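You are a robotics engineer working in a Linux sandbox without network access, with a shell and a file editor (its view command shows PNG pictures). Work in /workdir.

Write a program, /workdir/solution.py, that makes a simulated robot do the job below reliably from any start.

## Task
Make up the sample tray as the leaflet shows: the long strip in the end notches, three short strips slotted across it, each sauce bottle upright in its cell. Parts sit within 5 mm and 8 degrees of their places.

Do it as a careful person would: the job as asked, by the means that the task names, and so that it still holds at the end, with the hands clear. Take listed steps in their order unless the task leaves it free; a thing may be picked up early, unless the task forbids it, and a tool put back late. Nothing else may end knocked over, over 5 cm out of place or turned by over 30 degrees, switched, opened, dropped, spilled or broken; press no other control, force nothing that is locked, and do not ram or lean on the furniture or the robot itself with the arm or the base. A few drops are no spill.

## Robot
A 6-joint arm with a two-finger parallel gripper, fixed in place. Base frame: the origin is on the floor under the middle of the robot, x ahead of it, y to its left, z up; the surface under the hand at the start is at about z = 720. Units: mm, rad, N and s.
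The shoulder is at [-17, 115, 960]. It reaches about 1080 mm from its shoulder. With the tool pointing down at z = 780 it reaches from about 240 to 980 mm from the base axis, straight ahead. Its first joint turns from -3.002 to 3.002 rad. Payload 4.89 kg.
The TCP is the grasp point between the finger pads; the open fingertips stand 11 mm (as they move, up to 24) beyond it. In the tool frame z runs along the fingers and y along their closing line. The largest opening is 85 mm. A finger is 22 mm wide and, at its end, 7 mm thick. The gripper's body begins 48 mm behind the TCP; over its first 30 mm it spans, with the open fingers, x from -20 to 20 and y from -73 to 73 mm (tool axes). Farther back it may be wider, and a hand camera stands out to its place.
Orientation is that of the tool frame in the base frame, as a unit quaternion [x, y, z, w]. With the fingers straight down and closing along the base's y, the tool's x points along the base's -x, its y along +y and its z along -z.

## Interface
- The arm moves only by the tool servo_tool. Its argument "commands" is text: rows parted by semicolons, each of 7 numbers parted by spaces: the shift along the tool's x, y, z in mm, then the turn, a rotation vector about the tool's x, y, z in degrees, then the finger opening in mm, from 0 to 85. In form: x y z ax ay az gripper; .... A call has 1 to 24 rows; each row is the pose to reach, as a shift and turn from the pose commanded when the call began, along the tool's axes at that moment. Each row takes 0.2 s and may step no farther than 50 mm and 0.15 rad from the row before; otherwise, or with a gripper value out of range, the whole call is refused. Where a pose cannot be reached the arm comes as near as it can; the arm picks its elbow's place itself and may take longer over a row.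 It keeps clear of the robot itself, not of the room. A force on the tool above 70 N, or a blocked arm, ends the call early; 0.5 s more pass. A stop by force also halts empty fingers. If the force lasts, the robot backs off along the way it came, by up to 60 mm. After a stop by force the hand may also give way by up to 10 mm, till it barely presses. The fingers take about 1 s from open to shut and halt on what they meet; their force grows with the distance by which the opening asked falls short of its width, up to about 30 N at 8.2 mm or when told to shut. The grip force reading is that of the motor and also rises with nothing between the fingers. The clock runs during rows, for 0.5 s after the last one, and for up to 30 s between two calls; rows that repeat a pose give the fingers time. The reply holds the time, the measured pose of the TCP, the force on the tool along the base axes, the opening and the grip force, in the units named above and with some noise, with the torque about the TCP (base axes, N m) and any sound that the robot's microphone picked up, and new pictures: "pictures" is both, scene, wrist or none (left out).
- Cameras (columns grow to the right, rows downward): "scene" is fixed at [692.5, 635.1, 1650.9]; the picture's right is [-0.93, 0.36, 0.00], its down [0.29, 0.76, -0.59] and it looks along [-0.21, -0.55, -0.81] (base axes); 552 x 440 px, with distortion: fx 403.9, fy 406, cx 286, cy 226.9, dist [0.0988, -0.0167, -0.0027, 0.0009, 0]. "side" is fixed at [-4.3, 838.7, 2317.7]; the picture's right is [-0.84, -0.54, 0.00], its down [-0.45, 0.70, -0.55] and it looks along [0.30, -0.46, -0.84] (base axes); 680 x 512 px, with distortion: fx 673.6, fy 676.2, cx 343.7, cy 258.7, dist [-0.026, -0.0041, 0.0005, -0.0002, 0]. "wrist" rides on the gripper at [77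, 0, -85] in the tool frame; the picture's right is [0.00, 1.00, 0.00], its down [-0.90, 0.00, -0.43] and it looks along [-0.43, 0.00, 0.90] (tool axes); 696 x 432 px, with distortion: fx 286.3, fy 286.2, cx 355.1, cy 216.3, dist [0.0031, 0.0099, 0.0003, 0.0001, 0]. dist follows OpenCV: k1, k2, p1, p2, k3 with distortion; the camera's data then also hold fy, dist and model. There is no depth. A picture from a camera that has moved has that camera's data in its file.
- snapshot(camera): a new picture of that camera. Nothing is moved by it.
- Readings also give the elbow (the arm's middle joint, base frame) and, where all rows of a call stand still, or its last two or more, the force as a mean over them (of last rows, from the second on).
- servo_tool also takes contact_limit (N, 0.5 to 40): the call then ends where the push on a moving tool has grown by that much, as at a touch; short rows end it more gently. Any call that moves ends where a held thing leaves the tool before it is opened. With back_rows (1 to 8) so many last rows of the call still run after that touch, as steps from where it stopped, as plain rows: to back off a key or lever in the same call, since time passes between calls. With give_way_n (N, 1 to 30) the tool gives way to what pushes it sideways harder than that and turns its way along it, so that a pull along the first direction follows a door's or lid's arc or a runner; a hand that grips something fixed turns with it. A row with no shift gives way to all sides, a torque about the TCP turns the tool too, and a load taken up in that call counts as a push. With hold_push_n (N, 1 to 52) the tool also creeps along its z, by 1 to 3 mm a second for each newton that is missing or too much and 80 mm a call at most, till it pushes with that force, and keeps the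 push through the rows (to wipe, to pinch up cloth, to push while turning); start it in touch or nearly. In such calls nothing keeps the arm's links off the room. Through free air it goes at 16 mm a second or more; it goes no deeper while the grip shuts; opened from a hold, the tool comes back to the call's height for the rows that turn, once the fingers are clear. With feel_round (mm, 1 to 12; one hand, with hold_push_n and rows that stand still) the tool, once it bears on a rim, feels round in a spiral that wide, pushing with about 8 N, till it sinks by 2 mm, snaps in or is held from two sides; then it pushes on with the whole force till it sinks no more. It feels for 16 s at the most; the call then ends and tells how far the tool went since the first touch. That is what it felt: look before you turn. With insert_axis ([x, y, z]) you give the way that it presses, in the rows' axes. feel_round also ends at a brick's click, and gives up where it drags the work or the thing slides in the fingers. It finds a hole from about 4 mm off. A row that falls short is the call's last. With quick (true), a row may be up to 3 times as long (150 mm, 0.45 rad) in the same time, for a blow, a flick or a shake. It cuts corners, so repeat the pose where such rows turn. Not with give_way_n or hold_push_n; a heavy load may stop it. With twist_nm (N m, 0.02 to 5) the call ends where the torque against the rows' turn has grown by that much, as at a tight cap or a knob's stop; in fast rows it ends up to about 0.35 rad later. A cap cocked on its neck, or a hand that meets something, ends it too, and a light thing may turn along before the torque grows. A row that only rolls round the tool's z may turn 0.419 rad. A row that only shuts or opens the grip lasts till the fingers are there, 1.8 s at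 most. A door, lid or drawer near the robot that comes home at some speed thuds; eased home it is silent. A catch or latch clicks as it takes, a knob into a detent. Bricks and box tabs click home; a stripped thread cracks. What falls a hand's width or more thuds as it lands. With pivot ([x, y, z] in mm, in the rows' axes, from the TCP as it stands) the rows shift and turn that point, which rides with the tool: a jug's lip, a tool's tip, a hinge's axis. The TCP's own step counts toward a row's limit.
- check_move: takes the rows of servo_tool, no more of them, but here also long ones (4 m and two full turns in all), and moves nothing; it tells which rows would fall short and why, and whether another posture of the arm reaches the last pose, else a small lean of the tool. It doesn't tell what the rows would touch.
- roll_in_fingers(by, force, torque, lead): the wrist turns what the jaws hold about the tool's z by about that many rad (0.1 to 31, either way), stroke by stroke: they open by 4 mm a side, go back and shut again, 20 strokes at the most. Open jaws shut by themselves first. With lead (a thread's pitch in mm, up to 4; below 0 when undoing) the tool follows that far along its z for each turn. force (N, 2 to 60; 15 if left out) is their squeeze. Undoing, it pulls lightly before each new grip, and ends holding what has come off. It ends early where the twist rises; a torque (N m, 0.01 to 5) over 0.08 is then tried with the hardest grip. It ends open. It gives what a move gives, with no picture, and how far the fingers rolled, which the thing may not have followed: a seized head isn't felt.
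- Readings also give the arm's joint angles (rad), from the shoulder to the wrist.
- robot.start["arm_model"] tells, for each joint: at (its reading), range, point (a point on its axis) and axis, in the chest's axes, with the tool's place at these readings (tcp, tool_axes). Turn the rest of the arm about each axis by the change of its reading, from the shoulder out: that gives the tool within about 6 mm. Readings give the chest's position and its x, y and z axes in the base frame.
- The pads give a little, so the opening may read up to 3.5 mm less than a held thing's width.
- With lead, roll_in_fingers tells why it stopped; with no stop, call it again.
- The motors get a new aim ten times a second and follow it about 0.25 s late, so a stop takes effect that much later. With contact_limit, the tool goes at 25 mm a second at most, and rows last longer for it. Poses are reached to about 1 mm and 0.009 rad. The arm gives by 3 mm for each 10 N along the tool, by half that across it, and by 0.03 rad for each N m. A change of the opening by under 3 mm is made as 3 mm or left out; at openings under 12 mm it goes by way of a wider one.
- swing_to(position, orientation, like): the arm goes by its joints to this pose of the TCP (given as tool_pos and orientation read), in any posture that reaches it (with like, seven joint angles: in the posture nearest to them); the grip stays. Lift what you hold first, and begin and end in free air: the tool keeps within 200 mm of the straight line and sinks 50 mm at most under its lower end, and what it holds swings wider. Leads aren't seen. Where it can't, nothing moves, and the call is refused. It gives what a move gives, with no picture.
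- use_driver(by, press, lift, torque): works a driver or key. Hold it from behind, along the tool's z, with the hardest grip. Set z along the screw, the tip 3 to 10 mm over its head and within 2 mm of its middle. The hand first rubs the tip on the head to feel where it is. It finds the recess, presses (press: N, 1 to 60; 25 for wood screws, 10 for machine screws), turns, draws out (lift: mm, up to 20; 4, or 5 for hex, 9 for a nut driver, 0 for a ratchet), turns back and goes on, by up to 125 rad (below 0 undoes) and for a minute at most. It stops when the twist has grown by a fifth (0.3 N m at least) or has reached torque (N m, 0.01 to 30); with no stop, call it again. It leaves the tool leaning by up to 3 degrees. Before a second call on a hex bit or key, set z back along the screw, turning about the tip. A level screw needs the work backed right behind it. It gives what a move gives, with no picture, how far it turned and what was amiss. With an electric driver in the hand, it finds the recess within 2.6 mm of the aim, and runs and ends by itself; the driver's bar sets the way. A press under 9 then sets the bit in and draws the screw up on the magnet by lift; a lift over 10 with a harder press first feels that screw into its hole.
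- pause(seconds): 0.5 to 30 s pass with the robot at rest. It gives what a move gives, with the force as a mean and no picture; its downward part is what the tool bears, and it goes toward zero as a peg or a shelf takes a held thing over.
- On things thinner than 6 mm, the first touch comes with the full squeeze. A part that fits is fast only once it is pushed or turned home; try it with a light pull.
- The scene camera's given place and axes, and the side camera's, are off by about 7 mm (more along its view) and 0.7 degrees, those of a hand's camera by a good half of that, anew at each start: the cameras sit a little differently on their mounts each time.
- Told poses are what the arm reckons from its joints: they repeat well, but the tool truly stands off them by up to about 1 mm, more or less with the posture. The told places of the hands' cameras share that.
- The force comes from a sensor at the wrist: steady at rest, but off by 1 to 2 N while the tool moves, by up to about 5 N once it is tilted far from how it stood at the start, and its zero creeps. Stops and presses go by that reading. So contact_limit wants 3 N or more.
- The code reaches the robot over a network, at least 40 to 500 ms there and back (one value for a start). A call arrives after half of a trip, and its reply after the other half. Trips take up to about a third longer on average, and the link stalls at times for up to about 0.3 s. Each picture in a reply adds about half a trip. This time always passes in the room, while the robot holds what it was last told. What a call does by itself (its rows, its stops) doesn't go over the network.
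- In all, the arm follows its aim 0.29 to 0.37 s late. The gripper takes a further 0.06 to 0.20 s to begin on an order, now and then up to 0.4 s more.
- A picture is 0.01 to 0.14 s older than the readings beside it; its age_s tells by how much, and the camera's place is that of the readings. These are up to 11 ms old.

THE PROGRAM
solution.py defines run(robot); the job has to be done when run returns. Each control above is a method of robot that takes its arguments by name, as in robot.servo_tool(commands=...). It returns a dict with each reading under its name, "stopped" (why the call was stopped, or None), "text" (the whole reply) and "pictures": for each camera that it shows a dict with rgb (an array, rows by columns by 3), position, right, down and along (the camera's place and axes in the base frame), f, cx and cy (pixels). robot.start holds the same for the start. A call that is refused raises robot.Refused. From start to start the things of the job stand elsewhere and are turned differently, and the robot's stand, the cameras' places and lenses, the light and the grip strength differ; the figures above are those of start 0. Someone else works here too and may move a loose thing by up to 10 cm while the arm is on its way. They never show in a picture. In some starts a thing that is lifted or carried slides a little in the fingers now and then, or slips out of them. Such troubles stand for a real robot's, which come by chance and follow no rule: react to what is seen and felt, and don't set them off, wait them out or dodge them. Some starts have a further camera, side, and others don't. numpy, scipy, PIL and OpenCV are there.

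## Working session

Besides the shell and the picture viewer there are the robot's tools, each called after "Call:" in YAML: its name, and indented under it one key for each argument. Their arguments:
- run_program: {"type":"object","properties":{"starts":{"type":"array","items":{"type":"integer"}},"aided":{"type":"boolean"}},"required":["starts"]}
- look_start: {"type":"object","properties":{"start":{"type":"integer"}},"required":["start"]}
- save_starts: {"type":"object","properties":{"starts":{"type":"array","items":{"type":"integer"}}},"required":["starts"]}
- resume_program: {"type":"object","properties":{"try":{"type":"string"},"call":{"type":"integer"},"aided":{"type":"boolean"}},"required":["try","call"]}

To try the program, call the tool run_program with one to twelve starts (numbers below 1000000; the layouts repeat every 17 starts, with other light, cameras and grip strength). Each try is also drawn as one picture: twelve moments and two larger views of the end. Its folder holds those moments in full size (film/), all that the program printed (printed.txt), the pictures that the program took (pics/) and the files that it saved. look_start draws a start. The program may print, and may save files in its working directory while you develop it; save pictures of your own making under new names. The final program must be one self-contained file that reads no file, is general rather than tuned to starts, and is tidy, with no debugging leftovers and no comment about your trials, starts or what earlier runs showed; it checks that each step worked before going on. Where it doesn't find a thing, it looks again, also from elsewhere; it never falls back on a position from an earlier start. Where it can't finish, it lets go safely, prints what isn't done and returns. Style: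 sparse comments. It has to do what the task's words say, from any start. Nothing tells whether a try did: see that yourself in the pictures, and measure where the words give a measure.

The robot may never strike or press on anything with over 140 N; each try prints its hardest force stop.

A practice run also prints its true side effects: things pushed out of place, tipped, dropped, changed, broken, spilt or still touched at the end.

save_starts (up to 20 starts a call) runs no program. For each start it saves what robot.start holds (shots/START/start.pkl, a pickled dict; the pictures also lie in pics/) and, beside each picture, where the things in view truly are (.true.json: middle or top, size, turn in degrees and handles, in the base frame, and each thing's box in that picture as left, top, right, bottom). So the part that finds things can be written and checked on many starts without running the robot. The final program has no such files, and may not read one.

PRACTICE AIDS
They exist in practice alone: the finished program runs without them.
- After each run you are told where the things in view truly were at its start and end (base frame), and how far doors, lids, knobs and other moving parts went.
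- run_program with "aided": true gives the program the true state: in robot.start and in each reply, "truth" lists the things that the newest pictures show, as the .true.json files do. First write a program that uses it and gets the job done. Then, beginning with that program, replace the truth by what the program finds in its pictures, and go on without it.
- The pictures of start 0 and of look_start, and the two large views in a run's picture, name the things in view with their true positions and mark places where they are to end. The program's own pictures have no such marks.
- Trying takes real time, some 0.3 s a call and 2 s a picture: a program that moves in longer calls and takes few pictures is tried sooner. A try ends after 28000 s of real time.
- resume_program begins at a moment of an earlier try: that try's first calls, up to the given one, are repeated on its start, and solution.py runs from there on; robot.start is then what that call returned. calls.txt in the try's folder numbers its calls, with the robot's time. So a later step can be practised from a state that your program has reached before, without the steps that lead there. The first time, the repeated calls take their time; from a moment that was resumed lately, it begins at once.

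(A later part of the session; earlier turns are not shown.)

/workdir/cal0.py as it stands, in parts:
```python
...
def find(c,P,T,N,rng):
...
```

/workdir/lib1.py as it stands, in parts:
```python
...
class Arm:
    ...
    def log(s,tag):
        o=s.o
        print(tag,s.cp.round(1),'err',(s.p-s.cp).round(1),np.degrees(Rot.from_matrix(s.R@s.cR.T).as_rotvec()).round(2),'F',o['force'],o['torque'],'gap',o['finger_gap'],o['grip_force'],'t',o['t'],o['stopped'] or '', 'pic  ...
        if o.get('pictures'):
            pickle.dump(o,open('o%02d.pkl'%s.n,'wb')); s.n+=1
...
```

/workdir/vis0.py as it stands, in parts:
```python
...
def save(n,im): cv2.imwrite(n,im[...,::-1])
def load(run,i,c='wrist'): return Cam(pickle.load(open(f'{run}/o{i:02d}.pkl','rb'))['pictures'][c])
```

Call:
run_program:
  starts: [41,46,48,49]
  aided: true

```text
start 41: the program ran to its end; ended at 490 s after 206 calls; force stops 0; side effects: none; picture: runs/008_start41/film.png
truly, at the start (base frame, mm): long divider strip middle [765.0, 417.0, 763.0], turned 0.0 degrees; short divider strip middle [735.0, 467.0, 763.0], turned 0.0 degrees; short divider strip middle [735.0, 517.0, 763.0], turned 0.0 degrees; short divider strip middle [735.0, 567.0, 763.0], turned 0.0 degrees; red sauce bottle middle [840.0, -8.0, 794.0], turned -90.0 degrees; yellow sauce bottle middle [636.0, -86.0, 794.0], turned -26.0 degrees; green sauce bottle middle [647.0, -216.0, 794.0], turned 33.0 degrees; white sauce bottle middle [638.0, 14.0, 794.0], turned 104.0 degrees; red sauce bottle middle [784.0, -308.0, 740.0], turned -3.0 degrees; yellow sauce bottle middle [840.0, -88.0, 794.0], turned -90.0 degrees; green sauce bottle middle [713.0, -112.0, 794.0], turned 82.0 degrees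; white sauce bottle middle [702.0, 61.0, 794.0], turned 83.0 degrees; rubber ball middle [860.0, -168.0, 754.0], turned -90.0 degrees
truly, at the end (base frame, mm): long divider strip middle [800.0, 180.0, 765.0], turned 90.0 degrees; short divider strip middle [800.0, 133.0, 765.0], turned 1.0 degrees; short divider strip middle [800.0, 180.0, 765.0], turned 0.0 degrees; short divider strip middle [736.0, 567.0, 763.0], turned 0.0 degrees; red sauce bottle middle [824.0, 253.0, 798.0], turned -93.0 degrees; yellow sauce bottle middle [823.0, 205.0, 798.0], turned -28.0 degrees; green sauce bottle middle [824.0, 158.0, 798.0], turned 31.0 degrees; white sauce bottle middle [823.0, 112.0, 798.0], turned 104.0 degrees; red sauce bottle middle [776.0, 111.0, 798.0], turned -29.0 degrees; yellow sauce bottle middle [776.0, 158.0, 798.0], turned -90.0 degrees; green sauce bottle middle [776.0, 206.0, 798.0], turned 83.0 degrees; white sauce bottle middle [777.0, 253.0, 798.0], turned 84.0 degrees; white sample tray middle [799.0, 181.0, 753.0], turned -90.0 degrees; bottle work board middle [775.0, 182.0, 733.0], turned -90.0 degrees; sample tray leaflet middle [1154.0, 314.0, 853.0], turned -77.0 degrees

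start 46: the program ran to its end; ended at 363 s after 198 calls; force stops 0; side effects: none; picture: runs/008_start46/film.png
truly, at the start (base frame, mm): long divider strip middle [105.0, 765.0, 763.0], turned 45.0 degrees; short divider strip middle [48.0, 779.0, 763.0], turned 45.0 degrees; short divider strip middle [13.0, 815.0, 763.0], turned 45.0 degrees; short divider strip middle [-22.0, 850.0, 763.0], turned 45.0 degrees; red sauce bottle middle [472.0, 513.0, 794.0], turned -18.0 degrees; yellow sauce bottle middle [354.0, 321.0, 794.0], turned 96.0 degrees; green sauce bottle middle [514.0, 217.0, 782.0], turned -129.0 degrees; white sauce bottle middle [270.0, 458.0, 794.0], turned -112.0 degrees; red sauce bottle middle [648.0, 264.0, 740.0], turned -134.0 degrees; yellow sauce bottle middle [515.0, 461.0, 794.0], turned -45.0 degrees; green sauce bottle middle [455.0, 401.0, 794.0], turned -45.0 degrees; white sauce bottle middle [356.0, 472.0, 794.0], turned -69.0 degrees; bottle work board middle [278.0, 606.0, 733.0], turned -45.0 degrees; white sample tray middle [296.0, 624.0, 753.0], turned -45.0 degrees
truly, at the end (base frame, mm): long divider strip middle [296.0, 624.0, 765.0], turned 135.0 degrees; short divider strip middle [329.0, 591.0, 765.0], turned 45.0 degrees; short divider strip middle [296.0, 624.0, 765.0], turned 45.0 degrees; short divider strip middle [262.0, 657.0, 765.0], turned 45.0 degrees; red sauce bottle middle [264.0, 690.0, 798.0], turned -17.0 degrees; yellow sauce bottle middle [295.0, 657.0, 798.0], turned 97.0 degrees; green sauce bottle middle [329.0, 623.0, 798.0], turned -130.0 degrees; white sauce bottle middle [363.0, 590.0, 798.0], turned -111.0 degrees; red sauce bottle middle [329.0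, 558.0, 798.0], turned -106.0 degrees; yellow sauce bottle middle [296.0, 590.0, 798.0], turned -45.0 degrees; green sauce bottle middle [263.0, 624.0, 798.0], turned -45.0 degrees; white sauce bottle middle [229.0, 656.0, 798.0], turned -71.0 degrees; white sample tray middle [296.0, 624.0, 753.0], turned -45.0 degrees; bottle work board middle [278.0, 606.0, 733.0], turned -45.0 degrees; sample tray leaflet middle [552.0, 836.0, 853.0], turned -47.0 degrees
truly, parts that move: lid left corner tab turns from 85 (shut) to 0 (open) degrees: -0 at the start, -0 to -0 on the way, -0 at the end; lid left corner tab turns from 85 (shut) to 0 (open) degrees: -0 at the start, -0 to -0 on the way, -0 at the end; lid left corner tab turns from 85 (shut) to 0 (open) degrees: -0.1 at the start, -0.1 to -0.1 on the way, -0.1 at the end; lid left corner tab turns from 85 (shut) to 0 (open) degrees: -0.1 at the start, -0.1 to -0.1 on the way, -0.1 at the end

start 48: the program ran to its end; ended at 488 s after 266 calls; force stops 0; side effects: none; picture: runs/008_start48/film.png
truly, at the start (base frame, mm): long divider strip middle [665.0, 417.0, 763.0], turned 0.0 degrees; short divider strip middle [635.0, 467.0, 763.0], turned 0.0 degrees; short divider strip middle [635.0, 517.0, 763.0], turned 0.0 degrees; short divider strip middle [635.0, 567.0, 763.0], turned 0.0 degrees; red sauce bottle middle [592.0, 25.0, 794.0], turned 151.0 degrees; yellow sauce bottle middle [594.0, -84.0, 794.0], turned 83.0 degrees; green sauce bottle middle [653.0, -316.0, 740.0], turned 177.0 degrees; white sauce bottle middle [747.0, 45.0, 794.0], turned 135.0 degrees; red sauce bottle middle [609.0, -321.0, 740.0], turned -164.0 degrees; yellow sauce bottle middle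 [602.0, -160.0, 794.0], turned -40.0 degrees; green sauce bottle middle [655.0, -88.0, 794.0], turned -90.0 degrees; white sauce bottle middle [578.0, 112.0, 794.0], turned 169.0 degrees; white sample tray middle [700.0, 182.0, 753.0], turned -90.0 degrees; bottle work board middle [675.0, 182.0, 733.0], turned -90.0 degrees; rubber ball middle [760.0, -168.0, 754.0], turned -90.0 degrees
truly, at the end (base frame, mm): long divider strip middle [686.0, 328.0, 733.0], turned 23.0 degrees; short divider strip middle [701.0, 119.0, 737.0], turned 0.0 degrees; short divider strip middle [701.0, 160.0, 739.0], turned 0.0 degrees; short divider strip middle [700.0, 230.0, 765.0], turned 0.0 degrees; red sauce bottle middle [724.0, 253.0, 798.0], turned 151.0 degrees; yellow sauce bottle middle [723.0, 210.0, 799.0], turned 87.0 degrees; green sauce bottle middle [677.0, 210.0, 800.0], turned 126.0 degrees; white sauce bottle middle [724.0, 111.0, 801.0], turned 135.0 degrees; red sauce bottle middle [676.0, 111.0, 801.0], turned -80.0 degrees; yellow sauce bottle middle [677.0, 163.0, 803.0], turned -39.0 degrees; green sauce bottle middle [722.0, 165.0, 803.0], turned -89.0 degrees; white sauce bottle middle [677.0, 253.0, 798.0], turned 169.0 degrees; white sample tray middle [700.0, 182.0, 753.0], turned -90.0 degrees; bottle work board middle [675.0, 182.0, 733.0], turned -90.0 degrees; sample tray leaflet middle [989.0, 168.0, 853.0], turned -81.0 degrees

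start 49: the program ran to its end; ended at 413 s after 198 calls; force stops 0; side effects: none; picture: runs/008_start49/film.png
truly, at the start (base frame, mm): long divider strip middle [765.0, -175.0, 763.0], turned -45.0 degrees; short divider strip middle [779.0, -118.0, 763.0], turned -45.0 degrees; short divider strip middle [815.0, -83.0, 763.0], turned -45.0 degrees; short divider strip middle [850.0, -48.0, 763.0], turned -45.0 degrees; red sauce bottle middle [516.0, -259.0, 794.0], turned 46.0 degrees; yellow sauce bottle middle [341.0, -465.0, 794.0], turned -135.0 degrees; green sauce bottle middle [258.0, -525.0, 794.0], turned -29.0 degrees; white sauce bottle middle [456.0, -347.0, 794.0], turned 27.0 degrees; red sauce bottle middle [230.0, -673.0, 740.0], turned 137.0 degrees; yellow sauce bottle middle [544.0, -488.0, 794.0], turned 123.0 degrees; green sauce bottle middle [453.0, -485.0, 794.0], turned -47.0 degrees; white sauce bottle middle [583.0, -214.0, 794.0], turned 101.0 degrees
truly, at the end (base frame, mm): long divider strip middle [624.0, -366.0, 765.0], turned -135.0 degrees; short divider strip middle [590.0, -399.0, 765.0], turned -45.0 degrees; short divider strip middle [624.0, -366.0, 765.0], turned -45.0 degrees; short divider strip middle [657.0, -333.0, 765.0], turned -45.0 degrees; red sauce bottle middle [690.0, -333.0, 798.0], turned 45.0 degrees; yellow sauce bottle middle [657.0, -366.0, 798.0], turned -135.0 degrees; green sauce bottle middle [624.0, -400.0, 798.0], turned -29.0 degrees; white sauce bottle middle [590.0, -432.0, 798.0], turned 26.0 degrees; red sauce bottle middle [558.0, -400.0, 798.0], turned 164.0 degrees; yellow sauce bottle middle [590.0, -366.0, 798.0], turned 124.0 degrees; green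 sauce bottle middle [624.0, -333.0, 798.0], turned -46.0 degrees; white sauce bottle middle [657.0, -299.0, 798.0], turned 103.0 degrees; white sample tray middle [624.0, -366.0, 753.0], turned -135.0 degrees; bottle work board middle [606.0, -348.0, 733.0], turned -135.0 degrees; sample tray leaflet middle [819.0, -647.0, 853.0], turned -115.0 degrees
```

```bash
cd /workdir; for s in 41 46 49; do echo == $s; grep -E '^  up  |^lying|^righted|^stood|^laid|LOST|MOVED|STOP|closed' runs/008_start$s/log.txt | sed 's/  */ /g; s/\[ /[/g; s/tcp.*yaws//; s/long.*//' | tr '\n' '|' | cut -c1-1500; echo; done; sed 's/  */ /g; s/\[ /[/g' runs/008_start48/log.txt | head -8| cut -c1-190; grep -E 'STOP|^lying|^righted|^stood|^laid|LOST|MOVED' runs/008_start48/log.txt | cut -c1-200
```

```text
== 41
 up obj [0. -3. 0.] 0  [0, 0, 0] | up obj [0. -3. 0.] 0  [0, 0, 0] | up obj [0. -50. 0.] 0  [0, 0, 0] |STOP stopped in row 1: the held thing left the tool; the commanded pose is now the measured one [837.2 -28.4 839.2]|closed [0.2, 0.1, 0.7] 107.20000000000005|LOST red|closed [0.0, 0.1, 0.8] 109.0| up obj [-0.5 -0.5 0. ] 0  [0, 0, 0] |closed [-0.1, 0.0, 0.5] 108.39999999999998| up obj [-0.5 -0.5 0. ] 0  [0, 0, 0] |closed [0.5, -0.3, 0.6] 109.10000000000002| up obj [0.5 -1.5 0. ] 0  [0, 0, 0] |closed [0.0, 0.1, 0.7] 108.39999999999998| up obj [-0.5 -0.5 0. ] 0  [2, 0, 0] |closed [0.6, 0.0, 0.8] 109.0| up obj [0.5 0.5 0. ] 0  [2, 0, 0] |closed [0.3, -0.1, 0.6] 108.29999999999995| up obj [-0.5 0.5 0. ] 0  [2, 0, 0] |closed [0.1, 0.0, 0.6] 108.89999999999998| up obj [-0.5 -0.5 0. ] 0  [2, 0, 0] |lying red sauce bottle [-16. -490. 740.] -3.0|laid [-96. -250. 752.] 0.0 90|laid [-96. -250. 752.] 0.0 90|righted 0 [-0.073, 0.611, 0.0, 1.686, 2.37, 2.351, 1.47]|stood [-95. -270. 794.] 0|closed [0.3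, -0.1, 0.5] 109.39999999999998| up obj [-0.5 -0.5 0. ] 0  [1, 0, 0] |

== 46
 up obj [0.4 0.6 0. ] 0  [0, 0, 0] | up obj [0.4 0.2 0. ] 0  [0, 0, 0] | up obj [-0.4 0.6 0. ] 0  [0, 0, 0] |closed [0.5, 0.1, 0.2] 108.89999999999998| up obj [0.9 -1. 0. ] 0  [0, 0, 0] |closed [-0.1, -0.1, 0.4] 109.5| up obj [-1.2 0.1 0. ] 0  [0, 0, 0] |closed [-0.1, -0.1, -0.2] 109.0| up obj [-0.5 -0.3 0. ] 0  [0, 0, 0] |closed [0.0, 0.2, 0.1] 108.89999999999998| up obj [0.2 -0.7 0. ] 0  [0, 0, 0] |closed [0.3, -0.7, -0.1] 108.5| up obj [-0.9 -0.3 0. ] 0  [0, 0, 0] |closed [0.8, -0.3, 0.1] 108.5| up obj [-0.2 -0.6 0. ] 0  [0, 0, 0] |closed [0.1, 0.0, 0.3] 108.70000000000005| up obj [-0.2 -0.3 0. ] 0  [0, 0, 0] |lying red sauce bottle [-5.3 -503.2 740. ] -179.0|laid [-95.1 -249.4 752. ] -180.0 90|laid [-95.1 -249.4 752. ] -180.0 90|righted 0 [0.873, 0.391, 0.0, 2.012, 2.323, 2.354, 1.688]|stood [-95.1 -270.6 794. ] 0|closed [-0.4, 0.1, 0.2] 109.70000000000005| up obj [0.5 0.7 0. ] 0  [0, 0, 0] |

== 49
 up obj [-0.4 -0.1 0. ] 0  [0, 0, 0] | up obj [0.4 0.2 0. ] 0  [0, 0, 0] | up obj [-0.4 0.6 0. ] 0  [0, 0, 0] |closed [0.2, -0.1, 0.6] 108.89999999999998| up obj [0.2 -0.3 0. ] 0  [0, 0, 0] |closed [0.4, -0.3, 0.7] 109.29999999999995| up obj [0.2 0.1 0. ] 0  [0, 0, 0] |closed [0.5, -0.2, 0.3] 109.29999999999995| up obj [0.9 -0.3 0. ] 0  [0, 0, 0] |closed [0.3, -0.1, 0.9] 109.20000000000005| up obj [-0.5 0. 0. ] 0  [0, 0, 0] |closed [0.3, -0.1, 0.8] 108.5| up obj [-0.2 0.5 0. ] 0  [0, 0, 0] |closed [0.3, -0.3, 0.7] 108.70000000000005| up obj [0.5 0.1 0. ] 0  [0, 0, 0] |closed [0.0, -0.5, 1.0] 108.89999999999998| up obj [-0.2 -0.3 0. ] 0  [0, 0, 0] |lying red sauce bottle [-61.2 -495.4 740. ] 182.0|laid [-95.1 -250.8 752. ] 180.0 90|laid [-95.1 -250.8 752. ] 180.0 90|righted 0 [-0.946, 0.475, 0.0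, 1.963, 2.597, 2.344, 1.347]|stood [-95.8 -269.9 794. ] 0|closed [0.2, -0.3, 0.9] 108.89999999999998| up obj [1.2 0. 0. ] 0  [0, 0, 0] |

STOP stopped in row 6: the held thing left the tool; the commanded pose is now the measured one [681.2 308.4 929.7]
long
 hover obj [-14. 146. -32.] 90 tcp [-0.6 0.6 845.5] F [-0.3, 0.2, -0.2] gap 0.0 yaws [0, 0, 0] long [-14. 146. 733.]
 seat obj [-14. 146. -32.] 90 tcp [-0.4 0.8 795.7] F [-0.1, -0.5, 0.3] gap 0.0 yaws [0, 0, 0] long [-14. 146. 733.]
 open obj [-14. 146. -32.] 90 tcp [-0.4 0.8 795.8] F [0.1, -0.5, 0.4] gap 13.9 yaws [0, 0, 0] long [-14. 146. 733.]
short
 hover obj [1. 1. 65.] 0 tcp [20.1 0.2 862.4] F [0.4, -0.3, 0.1] gap 2.7 yaws [0, 0, 0] long [-14. 146. 733.]
 seat obj [1. 1. 0.] 0 tcp [20.1 0.7 797.3] F [-0.1, -0.2, 1.0] gap 2.7 yaws [0, 0, 0] long [-14. 146. 733.]
STOP stopped in row 6: the held thing left the tool; the commanded pose is now the measured one [681.2 308.4 929.7]
STOP stopped in row 8: the held thing left the tool; the commanded pose is now the measured one [719.6 182.4 899.9]
lying green sauce bottle [ -47. -498.  740.] 177.0
STOP stopped in row 3: the held thing left the tool; the commanded pose is now the measured one [ 651.7 -330.7  799. ]
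laid [ -29. -494.  740.] 176.0 90
laid [ -29. -494.  740.] 176.0 90
STOP stopped in row 5: the arm was blocked (forearm on something outside); the commanded pose is now the measured one [ 669.9 -303.9  901.3]
STOP stopped in row 3: the arm was blocked; the commanded pose is now the measured one [ 670.5 -314.5  870. ]
STOP stopped in row 12: the arm was blocked (forearm on something outside); the commanded pose is now the measured one [ 674.9 -308.6  845.6]
righted 90 [-0.086, 0.447, 0.0, 1.955, 2.421, 2.356, 1.548]
stood [ -29. -494.  740.] 90
STOP stopped in row 3: the arm was blocked (forearm on something outside); the commanded pose is now the measured one [ 671.6 -298.6  806.1]
LOST green
lying green sauce bottle [ -29. -494.  740.] 176.0
laid [ -93. -250.  752.] 180.0 90
laid [ -93. -250.  752.] 180.0 90
righted 0 [-0.086, 0.44, 0.0, 1.993, 2.519, 2.353, 1.454]
stood [ -96. -270.  794.] 0
lying red sauce bottle [-104. -507.  740.] 16.0
laid [ -95. -249.  752.] 1.0 90
laid [ -95. -249.  752.] 1.0 90
righted 0 [-0.087, 0.438, 0.0, 2.002, 2.541, 2.346, 1.422]
stood [ -95. -270.  794.] 0
```

View /workdir/runs/008_start48/film.png

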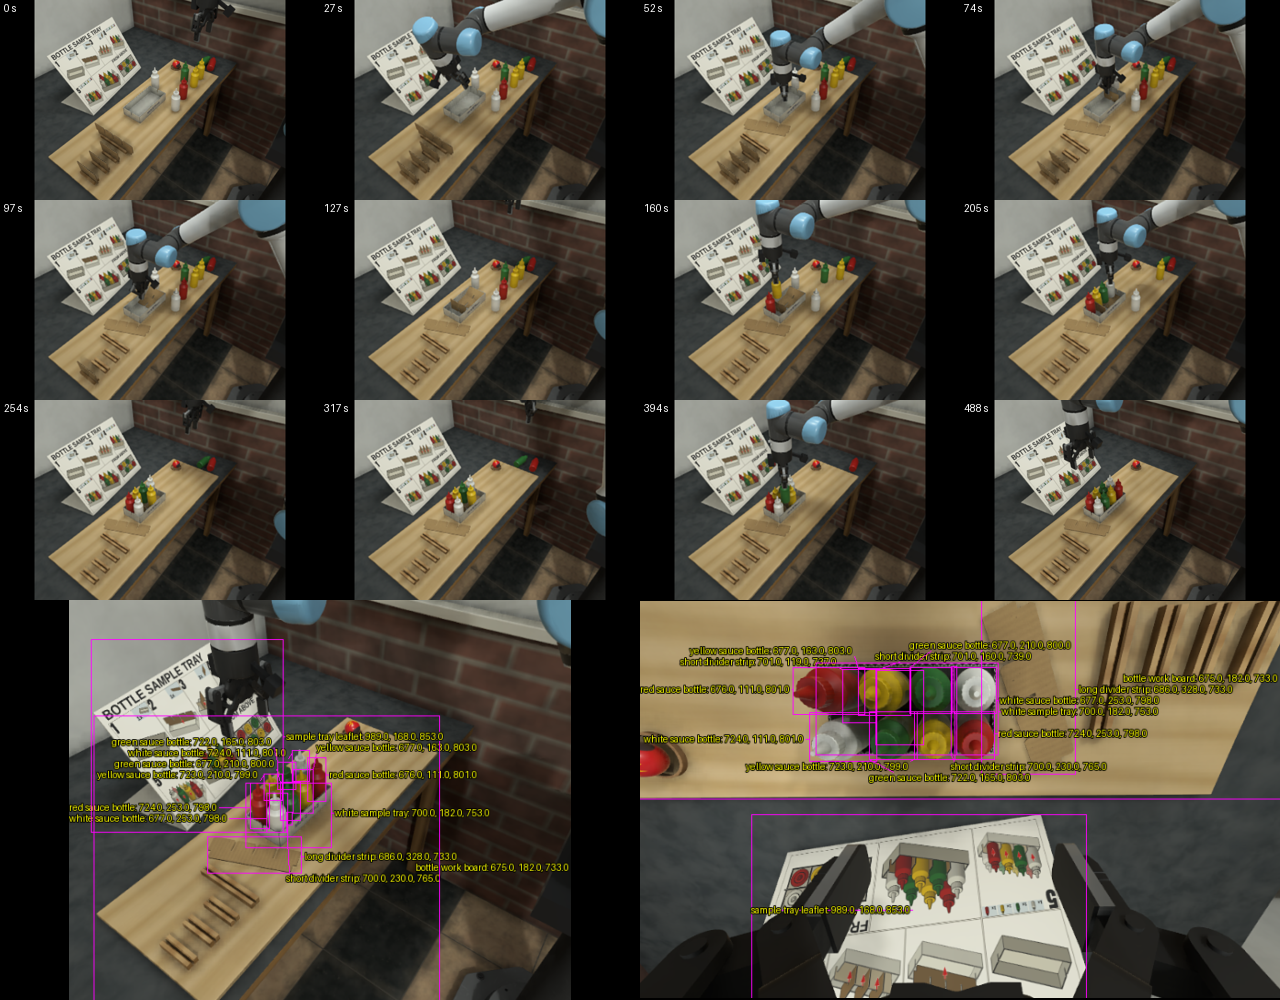

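```bash
cd /workdir; sed 's/  */ /g; s/\[ /[/g' runs/008_start41/log.txt | sed -n '15,30p' | cut -c1-150; sed -n '48,75p' runs/008_start41/calls.txt | cut -c1-110; python - <<'E'
import pickle
for tag,o in pickle.load(open('runs/008_start41/rec.pkl','rb')):
    if tag in('grasp','lifted','held','hover','blift','bheld') and o['t']<260: print(tag,o['t'],o['tool_pos'],o['finger_gap'],o['grip_force'],[t['centre'] for t in o['truth'] if 'red' in t['name']][:1])
E
```

```text
short
 hover obj [0. -50. 0.] 0 tcp [17.3 -20.7 860.5] F [0.4, 0.2, 0.5] gap 0.0 yaws [0, 0, 0] long [0. -3. 765.]
 seat obj [0. -50. 0.] 0 tcp [17.6 -20. 795.2] F [0.2, -0.2, 0.4] gap 0.0 yaws [0, 0, 0] long [0. -3. 765.]
 open obj [0. -50. 0.] 0 tcp [17.5 -20. 795.1] F [0.2, -0.1, 0.4] gap 14.1 yaws [0, 0, 0] long [0. -3. 765.]
 up obj [0. -50. 0.] 0 tcp [16.8 -20.7 899.2] F [-0.1, -0.1, -0.1] gap 14.1 yaws [0, 0, 0] long [0. -3. 765.]
red [40. -190. 794.]
STOP stopped in row 1: the held thing left the tool; the commanded pose is now the measured one [837.2 -28.4 839.2]
closed [0.2, 0.1, 0.7] 107.20000000000005
LOST red
red [54. -192. 794.]
closed [0.0, 0.1, 0.8] 109.0
 hover obj [-0.5 -0.5 65. ] 0 tcp [-0.2 -0.6 909.9] F [0.3, -0.2, 0.3] gap 25.5 yaws [0, 0, 0] long [0. -3. 765.]
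 seat obj [-0.5 0.5 0. ] 0 tcp [0.4 0. 845. ] F [0.4, -0.3, 0.9] gap 25.5 yaws [0, 0, 0] long [0. -3. 765.]
 rest obj [-0.5 0.5 1. ] 0 tcp [0.3 -0.1 846.1] F [0.3, -0.2, 0.1] gap 25.5 yaws [0, 0, 0] long [0. -3. 765.]
 open obj [-0.5 -0.5 0. ] 0 tcp [0.3 -0.2 846.2] F [0.2, -0.4, 0.2] gap 33.7 yaws [0, 0, 0] long [0. -3. 765.]
 up obj [-0.5 -0.5 0. ] 0 tcp [0.2 -0.1 879.3] F [0.3, -0.1, -0.4] gap 33.7 yaws [0, 0, 0] long [0. -3. 765.]
48 119.4 s servo_tool
49 122.5 s servo_tool
50 123.8 s servo_tool
51 128.8 s servo_tool
52 130.4 s servo_tool
53 132.1 s servo_tool
54 135.5 s servo_tool
55 137.6 s servo_tool
56 139.5 s servo_tool
57 141.1 s servo_tool
58 142.8 s servo_tool
59 144.2 s servo_tool
60 146.3 s servo_tool
61 147.9 s servo_tool
62 150.9 s servo_tool
63 152.2 s servo_tool
64 157.0 s servo_tool
65 158.8 s servo_tool
66 160.6 s servo_tool
67 163.0 s servo_tool
68 165.2 s servo_tool
69 167.6 s servo_tool
70 171.1 s servo_tool
71 173.5 s servo_tool
72 175.6 s servo_tool
73 177.4 s servo_tool
74 179.6 s servo_tool
75 183.1 s servo_tool
grasp 52.1 [763.3, 415.5, 796.1] 3.0 19.5 [[840.0, -8.0, 794.0]]
lifted 56.1 [762.7, 413.3, 930.3] 3.0 19.3 [[840.0, -8.0, 794.0]]
held 61.5 [798.3, 178.8, 844.2] 3.0 19.7 [[840.0, -8.0, 794.0]]
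grasp 83.4 [753.4, 465.2, 796.3] 3.3 18.9 [[840.0, -8.0, 794.0]]
lifted 87.1 [753.0, 463.5, 900.1] 3.0 19.3 [[840.0, -8.0, 794.0]]
held 93.3 [818.1, 130.9, 861.7] 3.0 19.1 [[840.0, -8.0, 794.0]]
grasp 115.6 [753.2, 515.0, 796.9] 3.3 19.1 [[840.0, -8.0, 794.0]]
lifted 119.4 [753.0, 513.0, 900.4] 3.0 19.2 [[840.0, -8.0, 794.0]]
held 123.8 [818.4, 178.5, 861.7] 3.0 19.2 [[840.0, -8.0, 794.0]]
grasp 144.2 [753.4, 549.6, 809.5] 0.0 19.1 [[840.0, -8.0, 794.0]]
lifted 147.9 [752.2, 546.3, 900.1] 0.0 19.1 [[840.0, -8.0, 794.0]]
held 152.2 [817.3, 208.3, 860.5] 0.0 19.5 [[840.0, -8.0, 794.0]]
hover 173.5 [837.2, -29.4, 898.6] 50.0 0.1 [[840.0, -8.0, 794.0]]
blift 179.6 [840.2, -8.1, 984.7] 0.0 19.8 [[854.0, -10.0, 794.0]]
bheld 185.5 [823.1, 252.5, 910.1] 0.0 19.5 [[854.0, -10.0, 794.0]]
hover 191.2 [854.5, -10.4, 900.2] 50.3 0.1 [[854.0, -10.0, 794.0]]
blift 197.4 [853.8, -10.8, 985.4] 25.5 23.3 [[853.0, -10.0, 939.0]]
bheld 203.4 [823.3, 251.9, 909.9] 25.5 23.5 [[823.0, 252.0, 863.0]]
hover 219.7 [636.1, -85.3, 899.1] 50.3 0.0 [[823.0, 252.0, 798.0]]
blift 225.9 [635.9, -85.6, 984.7] 25.5 23.8 [[823.0, 252.0, 798.0]]
bheld 230.6 [823.5, 205.4, 909.5] 25.5 23.8 [[823.0, 252.0, 798.0]]
hover 247.5 [647.2, -216.0, 900.1] 50.3 0.0 [[823.0, 253.0, 798.0]]
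blift 253.5 [646.9, -216.0, 984.7] 25.2 23.1 [[823.0, 253.0, 798.0]]
bheld 259.4 [823.5, 157.0, 910.1] 25.2 23.9 [[823.0, 253.0, 798.0]]
```

```bash
cd /workdir; python - <<'E'
import pickle,numpy as np
r=pickle.load(open('runs/008_start41/rec.pkl','rb'))
for tag,o in r:
    if tag in('survey','strip','cal'):
        t=o['text']; i=t.find('t: '); print(tag,o['tool_pos'],o['joint angles'][3],repr(t[:i][:300]),[k for k in o if k not in r[5][1]], repr(t[t.find('chest axes'):][70:400]))
print(r[0][1]['arm_model']); print(r[0][1]['chest position'],r[0][1]['tool_pos'])
for s in range(17):
    d=pickle.load(open(f'shots/{s}/start.pkl','rb')); print(s,d['chest position'],np.round(d['arm_model']['point'][0]),end=';')
E
```

```text
survey [769.6, 447.8, 1090.1] 0.033 '' ['out of reach, approached as far as the arm can'] ''
survey [769.3, 247.1, 1089.4] 0.885 '' [] ', 1.0]]'
survey [769.5, 47.3, 1088.7] 1.07 '' [] ''
survey [769.7, -152.6, 1088.4] 1.004 '' [] ', 1.0]]'
cal [811.0, 178.0, 910.0] 1.145 '' [] ''
cal [798.0, 190.6, 909.9] 1.19 '' [] ''
cal [797.5, 138.8, 904.9] 1.306 '' [] ''
cal [758.6, 178.4, 904.7] 1.695 '' [] ''
cal [797.9, 217.9, 904.9] 1.031 '' [] ''
cal [797.9, 165.7, 909.5] 1.215 '' [] ''
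cal [845.6, 177.9, 902.0] 0.562 '' [] ''
strip [762.8, 368.5, 890.2] 1.072 '' [] ''
strip [762.6, 458.1, 890.4] 0.831 '' [] ''
strip [752.9, 419.3, 890.4] 0.993 '' [] ''
strip [754.0, 507.5, 891.0] 0.702 '' [] ''
strip [753.5, 467.4, 890.6] 0.848 '' [] ''
strip [753.7, 557.4, 891.0] 0.435 '' [] ', 1.0]]'
strip [753.6, 518.6, 890.4] 0.651 '' [] ', 1.0]]'
strip [752.3, 591.3, 890.7] 0.017 '' ['out of reach, approached as far as the arm can'] ''
{'at': [-0.5435, 0.07295, 0.0, 1.87955, 1.95425, 1.57132, -0.54332], 'range': [[-2.96706, 2.96706], [-1.65806, 1.95477], [0.0, 0.0], [0.03491, 2.86234], [-1.15192, 4.76475], [-2.96706, 2.96706], [-3.05433, 3.05433]], 'point': [[60.0, 0.0, 0.0], [131.4, 118.1, 0.0], [131.4, 118.1, 0.0], [90.1, -10.0, 423.9], [401.5, -198.1, 277.9], [467.2, -89.4, 277.9], [552.9, -141.3, 178.0]], 'axis': [[0.0, 0.0, 1.0], [0.5171, 0.8559, 0.0], [0.0, 0.0, 0.0], [0.5171, 0.8559, 0.0], [-0.5171, -0.8559, 0.0], [-0.8559, 0.5171, -0.0017], [0.0012, -0.0013, -1.0]], 'slides': [False, False, False, False, False, False, False], 'tcp': [553.1, -141.4, 36.0], 'tool_axes': [[-1.0, 0.0, -0.0012], [0.0, 1.0, -0.0013], [0.0012, -0.0013, -1.0]]}
[-0.1, 0.1, 959.9] [553.1, -141.5, 995.8]
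0 [-0.1, -0.1, 960.0] [60.  0.  0.];1 [-0.1, 0.1, 960.1] [60.  0.  0.];2 [0.0, -0.1, 960.0] [60.  0.  0.];3 [0.1, -0.0, 960.0] [60.  0.  0.];4 [-0.1, -0.1, 959.9] [60.  0.  0.];5 [-0.1, -0.1, 960.0] [60.  0.  0.];6 [-0.1, 0.0, 959.9] [60.  0.  0.];7 [0.1, 0.1, 960.1] [60.  0.  0.];8 [0.0, 0.0, 960.1] [60.  0.  0.];9 [-0.1, 0.1, 960.0] [60.  0.  0.];10 [0.0, -0.2, 960.2] [60.  0.  0.];11 [0.1, 0.0, 960.0] [60.  0.  0.];12 [-0.1, -0.0, 960.1] [60.  0.  0.];13 [-0.0, -0.2, 960.1] [60.  0.  0.];14 [0.0, 0.0, 959.9] [60.  0.  0.];15 [0.0, -0.0, 960.2] [60.  0.  0.];16 [-0.0, 0.1, 960.0] [60.  0.  0.];
```

```bash
cd /workdir; cat > m3.py <<'E'
from vis0 import *
import sys
# usage: m3.py run:tag:index ...   (montage of recorded wrist pictures)
ims=[]; cache={}
for a in sys.argv[1:]:
    r,t,i=a.split(':')
    if r not in cache: cache[r]=pickle.load(open(f'runs/{r}/rec.pkl','rb'))
    ims.append([o for tag,o in cache[r] if tag==t][int(i)]['pictures']['wrist']['rgb'])
n=3 if len(ims)>4 else 2
while len(ims)%n: ims.append(ims[0]*0)
save('pics/m.png',np.vstack([np.hstack(ims[i:i+n]) for i in range(0,len(ims),n)]))
E
python m3.py 008_start48:survey:0 008_start48:survey:3 008_start48:after:2 008_start41:survey:0 008_start41:survey:2 008_start41:held:1 007_start34:lying2:0 007_start34:regrasp:0 007_start34:righted:0
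```

```text
(no output)
```

View /workdir/pics/m.png

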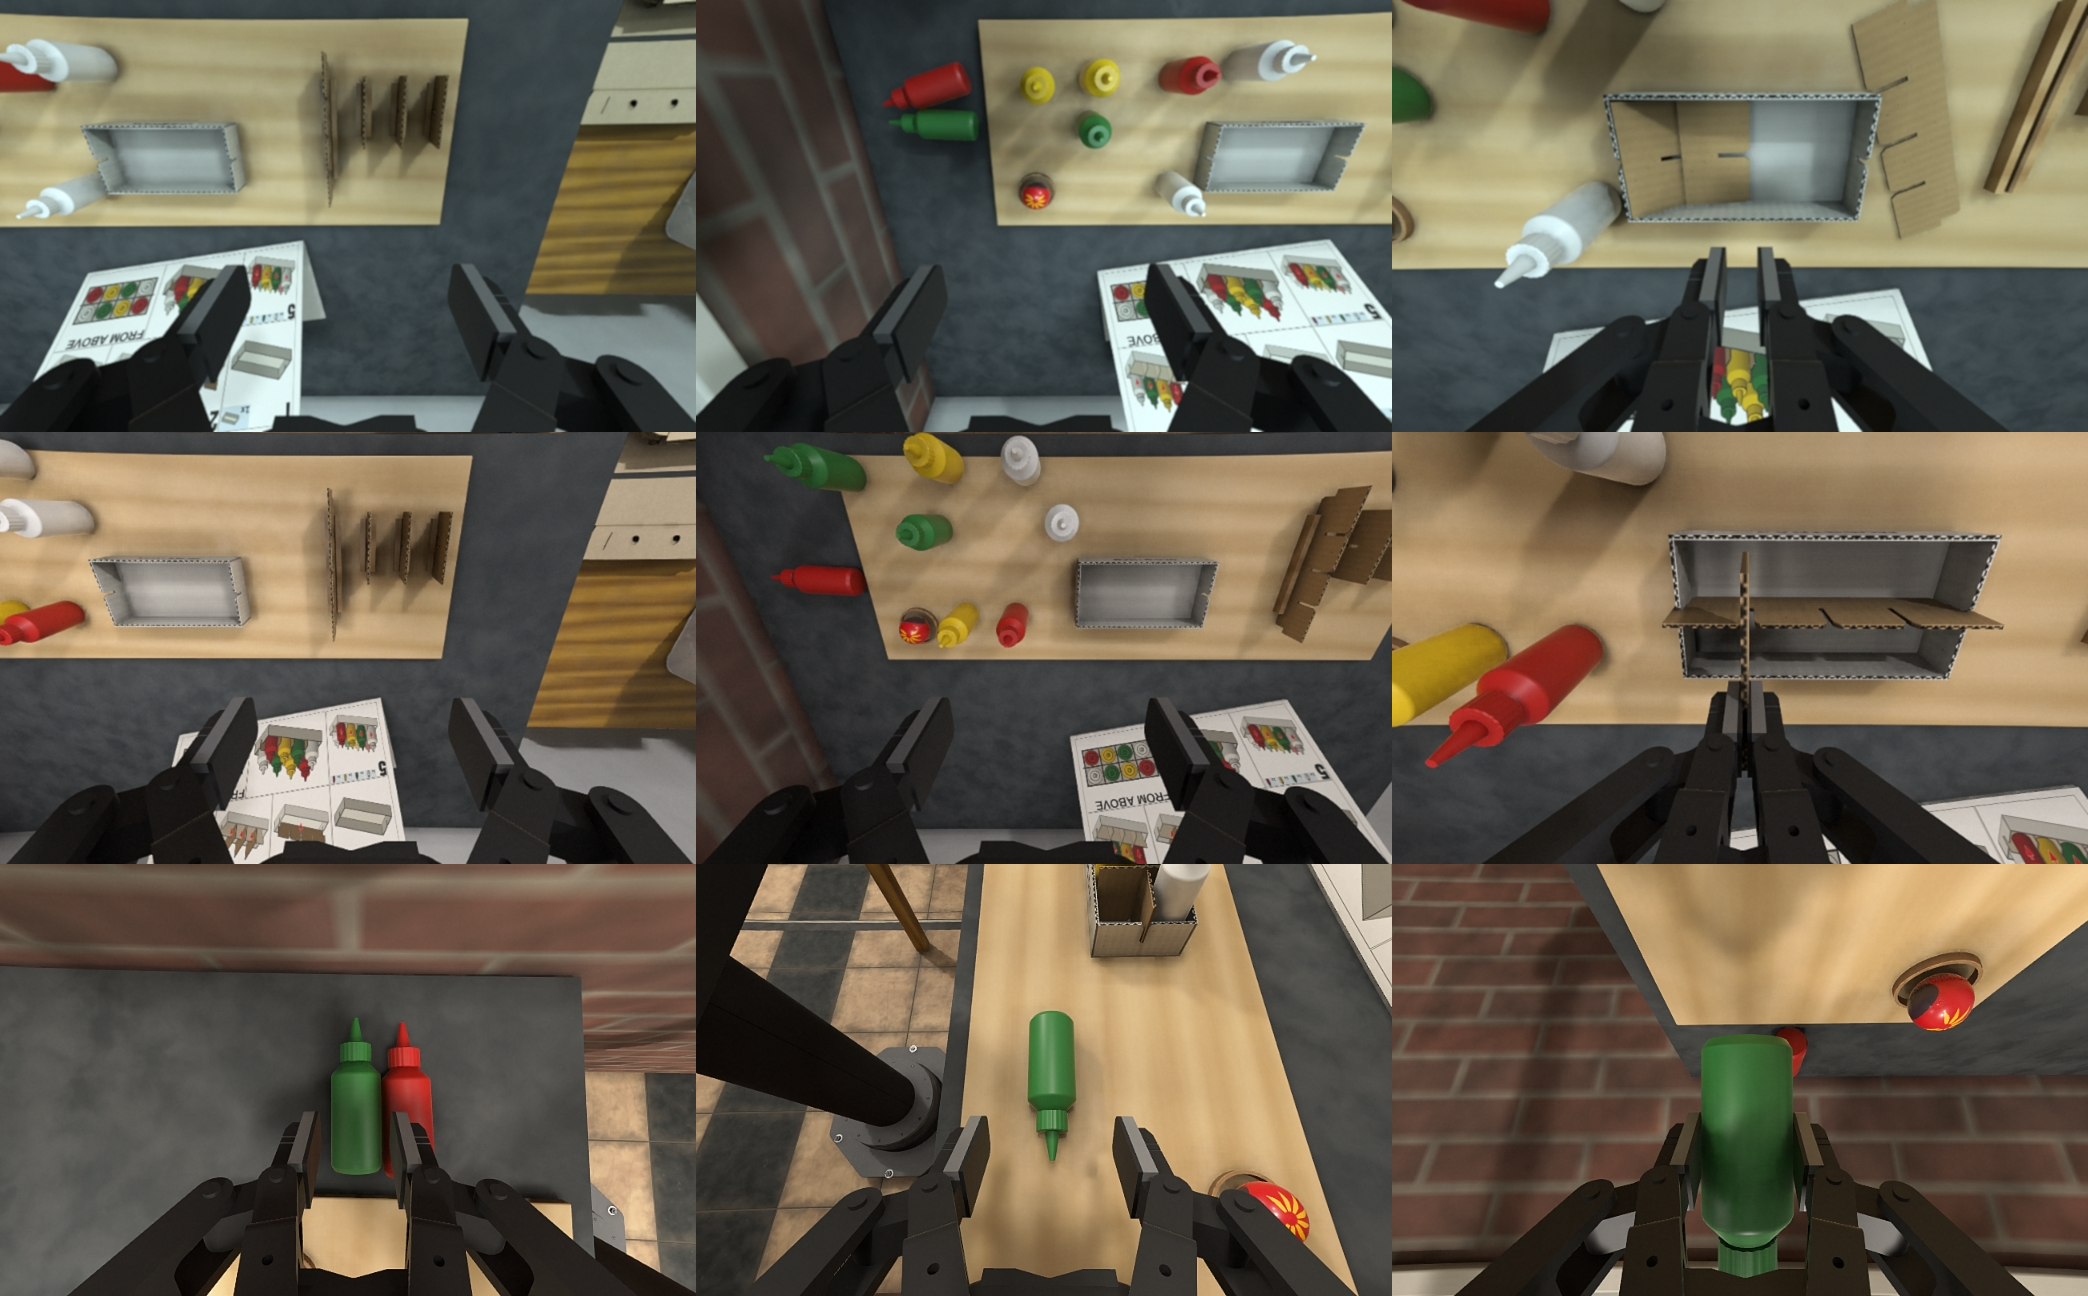

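```bash
mkdir -p /workdir/src; cd /workdir; cat > src/a_geom.py <<'E'
"""Make up the sample tray: the long strip, three short strips, then eight sauce bottles."""
from functools import cached_property

import cv2
import numpy as np
from scipy.ndimage import gaussian_filter1d
from scipy.spatial.transform import Rotation

X, Y, UP = np.eye(3)
DOWN = np.diag([-1.0, 1.0, -1.0])

BOARD_SIZE, BOARD_THICK = (300, 840), 12
TRAY_SIZE, TRAY_HIGH, TRAY_FLOOR = (97, 191), 42, 4
STRIP_HIGH, STRIP_THICK, PITCH = 58, 3, 47
BODY_R, CAP_R, BOTTLE_HIGH = 20.5, 13, 124
# The leaflet's rows, back row first, each from left to right.
ROWS = (("red", "yellow", "green", "white"), ("white", "green", "yellow", "red"))


# ---------------------------------------------------------------- geometry

def turn(axis, degrees):
    return Rotation.from_rotvec(np.asarray(axis, float) * np.radians(degrees)).as_matrix()


def pose(p=(0, 0, 0), R=np.eye(3)):
    T = np.eye(4)
    T[:3, :3], T[:3, 3] = R, p
    return T


def twist(x):
    """A pose from three shifts (mm) and a rotation vector (degrees)."""
    return pose(x[:3], cv2.Rodrigues(np.radians(x[3:6]))[0])


def inverse(T):
    return pose(-T[:3, :3].T @ T[:3, 3], T[:3, :3].T)


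def apply(T, points):
    return np.asarray(points, float) @ T[:3, :3].T + T[:3, 3]


def shifted(T, by):
    return pose(T[:3, 3] + by, T[:3, :3])


def unit(v):
    return v / np.maximum(np.linalg.norm(v, axis=-1, keepdims=True), 1e-9)


def apart(A, B):
    return np.linalg.norm(A[:3, 3] - B[:3, 3])


def angle(a, b):
    return np.degrees(np.arccos(np.clip(unit(a) @ unit(b), -1, 1)))


def heading(v):
    return np.degrees(np.arctan2(v[1], v[0]))


def ramp(v, zero, one):
    return np.clip((v - zero) / (one - zero), 0, 1)


def rectangle(wide, long):
    return np.array([[-1, -1], [1, -1], [1, 1], [-1, 1]]) * [wide / 2, long / 2]


def corners(xs, ys, zs):
    return np.array([[x, y, z] for x in xs for y in ys for z in zs], float)


def tip_length(gap):
    """How far the fingertips stand beyond the TCP."""
    return 24 - 13 * (min(max(gap, 0), 85) / 85) ** 2.2
E
cat > src/b_view.py <<'E'


# ---------------------------------------------------------------- pictures

class Camera:
    """What is learnt about the wrist camera: its true seat, and how it shows the board's wood."""

    def __init__(self):
        self.seat = np.eye(4)
        self.wood = np.array([5.1, 0.18, 0.42])


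class View:
    def __init__(self, picture, camera, tool=None, gap=0):
        self.rgb = picture["rgb"].astype(np.float32)
        axes = np.array([picture["right"], picture["down"], picture["along"]], float).T
        self.told = pose(picture["position"], Rotation.from_matrix(axes).as_matrix())
        self.focal = np.array([picture["f"], picture.get("fy", picture["f"])])
        self.centre = np.array([picture["cx"], picture["cy"]])
        self.dist = picture.get("dist", np.zeros(5))
        self.camera, self.tool, self.gap = camera, tool, gap
        self.likeness = {}

    @property
    def pose(self):
        return self.told @ self.camera.seat

    def project(self, points, where=None):
        q = apply(inverse(self.pose if where is None else where), points)
        x, y = np.moveaxis(q[..., :2] / np.maximum(q[..., 2:], 1e-3), -1, 0)
        k1, k2, p1, p2, k3 = self.dist
        r = np.minimum(x * x + y * y, 2.5)
        g = 1 + r * (k1 + r * (k2 + r * k3))
        bent = [x * g + 2 * p1 * x * y + p2 * (r + 2 * x * x), y * g + p1 * (r + 2 * y * y) + 2 * p2 * x * y]
        return np.clip(np.stack(bent, -1) * self.focal + self.centre, -3000, 3000)

    @staticmethod
    def sample(image, pixels):
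        pixels = np.asarray(pixels, np.float32)
        rows = pixels.reshape(-1, pixels.shape[-2], 2)
        return cv2.remap(image, rows, None, cv2.INTER_LINEAR).reshape(pixels.shape[:-1] + image.shape[2:])

    @cached_property
    def clear(self):
        """1 where the picture is not covered by the hand."""
        mask = np.ones(self.rgb.shape[:2], np.uint8)
        if self.tool is not None:
            g, tip = self.gap / 2, tip_length(self.gap)
            pad = corners((-11, 11), (g, g + 8), (tip - 38, tip))
            finger = corners((-14, 14), (g + 1, g + 16), (tip - 50, tip - 22))
            knuckle = np.vstack([corners((-20, 20), (g + 2, g + 26), (tip - 52, tip - 40)),
                                 corners((-20, 20), (10, 70), (-62,))])
            palm = corners((-22, 22), (0, 40), (-62, -50))
            for part in (pad, finger, knuckle, palm):
                for side in (1, -1):
                    pixels = self.project(apply(self.tool, part * [1, side, 1])).astype(np.int32)
                    cv2.fillConvexPoly(mask, cv2.convexHull(pixels), 0)
        mask[[0, -1]] = mask[:, [0, -1]] = 0
        return cv2.erode(mask, np.ones((7, 7), np.uint8)).astype(np.float32)

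    @cached_property
    def tones(self):
        """Logarithms of brightness, red over green, and green over blue."""
        r, g, b = cv2.split(np.log(cv2.GaussianBlur(self.rgb, (0, 0), 0.7) + 8))
        return np.dstack([(r + g + b) / 3, r - g, g - b])

    def like(self, stuff):
        """How much each pixel looks like that stuff, from 0 to 1."""
        if stuff not in self.likeness:
            light, red, yellow = cv2.split((self.tones - self.camera.wood).astype(np.float32))
            warm = red + yellow
            brown = ramp(warm, -0.35, -0.2) * ramp(abs(red), 0.4, 0.25) * ramp(yellow, 0.5, 0.35)
            wood = brown * ramp(light, -0.7, -0.3)
            grey = ramp(warm, -0.12, -0.35) * ramp(red, -0.5, -0.35)
            self.likeness[stuff] = {
                "wood": lambda: wood,
                "card": lambda: brown * ramp(light, -0.2, -0.45),
                "tray": lambda: np.maximum(grey, ramp(light, -0.6, -0.9)),
                "white": lambda: grey * ramp(light, -0.8, -0.55),
                "red": lambda: ramp(red, 0.35, 0.6),
                "green": lambda: ramp(red, -0.4, -0.6),
                "yellow": lambda: ramp(yellow, 0.35, 0.6) * ramp(abs(red), 0.45, 0.3),
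            }[stuff]()
        return self.likeness[stuff]
E
cat > dev.py <<'E'
import glob,pickle,sys,numpy as np,cv2
np.set_printoptions(suppress=True,precision=2,linewidth=170)
SRC=''.join(open(f).read() for f in sorted(glob.glob('/workdir/src/*.py')))
exec(compile(SRC,'core.py','exec')); open('/workdir/core.py','w').write(SRC)
def rec(r): return pickle.load(open(glob.glob(f'/workdir/runs/{r}/rec.pkl')[0],'rb'))
def toolpose(o): return pose(o['tool_pos'],Rotation.from_quat(o['orientation']).as_matrix())
def mkview(o,cam): return View(o['pictures']['wrist'],cam,toolpose(o),o['finger_gap'])
def save(ims,n=3,name='/workdir/pics/m.png'):
    ims=[np.clip(i,0,255).astype(np.uint8) for i in ims]; ims=[np.dstack([i]*3) if i.ndim==2 else i for i in ims]
    while len(ims)%n: ims.append(ims[0]*0)
    cv2.imwrite(name,np.vstack([np.hstack(ims[i:i+n]) for i in range(0,len(ims),n)])[...,::-1])
def trueboard(R):
    L=[t for t in R[0][1]['truth'] if 'long' in t['name']][0]; B=turn(UP,L['yaw']); o=np.array(L['centre'])+B@[35,-235,0]; o[2]=732
    return pose(o-B@[25,0,0],B)
RUNS=['007_start34','007_start43','008_start41','008_start46','008_start48','008_start49']
E
cat > t4.py <<'E'
from dev import *
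for r in RUNS:
    R=rec(r); B=trueboard(R); cam=Camera(); out=[]
    for tag,o in R:
        if tag in('survey','cal','hover'):
            v=mkview(o,cam); P=apply(B,corners(range(-140,141,10),range(-410,411,10),[0])); px=v.project(P); ok=v.sample(v.clear,px)>.9
            t=v.sample(v.tones,px)[ok]; t=t[(abs(t[:,1]-.18)<.25)&(abs(t[:,2]-.42)<.3)]; t=t[t[:,0]>np.median(t[:,0])]; out.append(np.median(t,0))
    out=np.array(out); print(r,out.mean(0),out.std(0),out[:,0])
R=rec('008_start49'); cam=Camera(); ims=[]
for tag in('survey','hover','bheld','held'):
    v=mkview([o for t,o in R if t==tag][1],cam); im=v.rgb*1.5; e=cv2.Canny((v.clear*255).astype(np.uint8),50,100)>0; im[e]=(255,0,255); ims.append(im[170:,50:650])
save(ims,2)
E
python t4.py
```

```text
007_start34 [5.13 0.18 0.33] [0.03 0.   0.01] [5.11 5.1  5.11 5.1  5.14 5.13 5.14 5.16 5.11 5.07 5.1  5.11 5.21 5.14 5.16 5.1  5.15 5.14 5.13]
007_start43 [5.23 0.14 0.29] [0.05 0.   0.01] [5.27 5.24 5.24 5.31 5.2  5.23 5.21 5.23 5.21 5.13 5.32 5.28 5.22 5.23 5.21 5.18 5.21 5.32 5.2 ]
008_start41 [5.12 0.16 0.27] [0.07 0.   0.01] [5.16 4.98 4.99 5.19 5.04 5.08 5.14 5.22 5.09 5.1  5.07 5.14 5.04 5.14 5.2  5.15 5.18 5.21 5.18 5.13]
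008_start46 [5.12 0.09 0.22] [0.06 0.   0.01] [5.16 5.08 5.23 5.12 5.15 5.17 5.18 5.19 5.01 5.03 5.17 5.08 5.06 5.13 5.06 5.12 5.05 5.11 5.14]
008_start48 [5.13 0.03 0.25] [0.04 0.   0.01] [5.12 5.12 5.06 5.2  5.1  5.08 5.19 5.15 5.1  5.09 5.1  5.15 5.17 5.17 5.06 5.13 5.2  5.16 5.18 5.13]
008_start49 [4.98 0.17 0.32] [0.06 0.   0.01] [4.97 5.03 5.07 4.98 5.   5.02 5.07 5.03 4.87 4.89 5.01 4.98 4.92 4.9  4.93 4.96 5.02 4.95 5.04]
```

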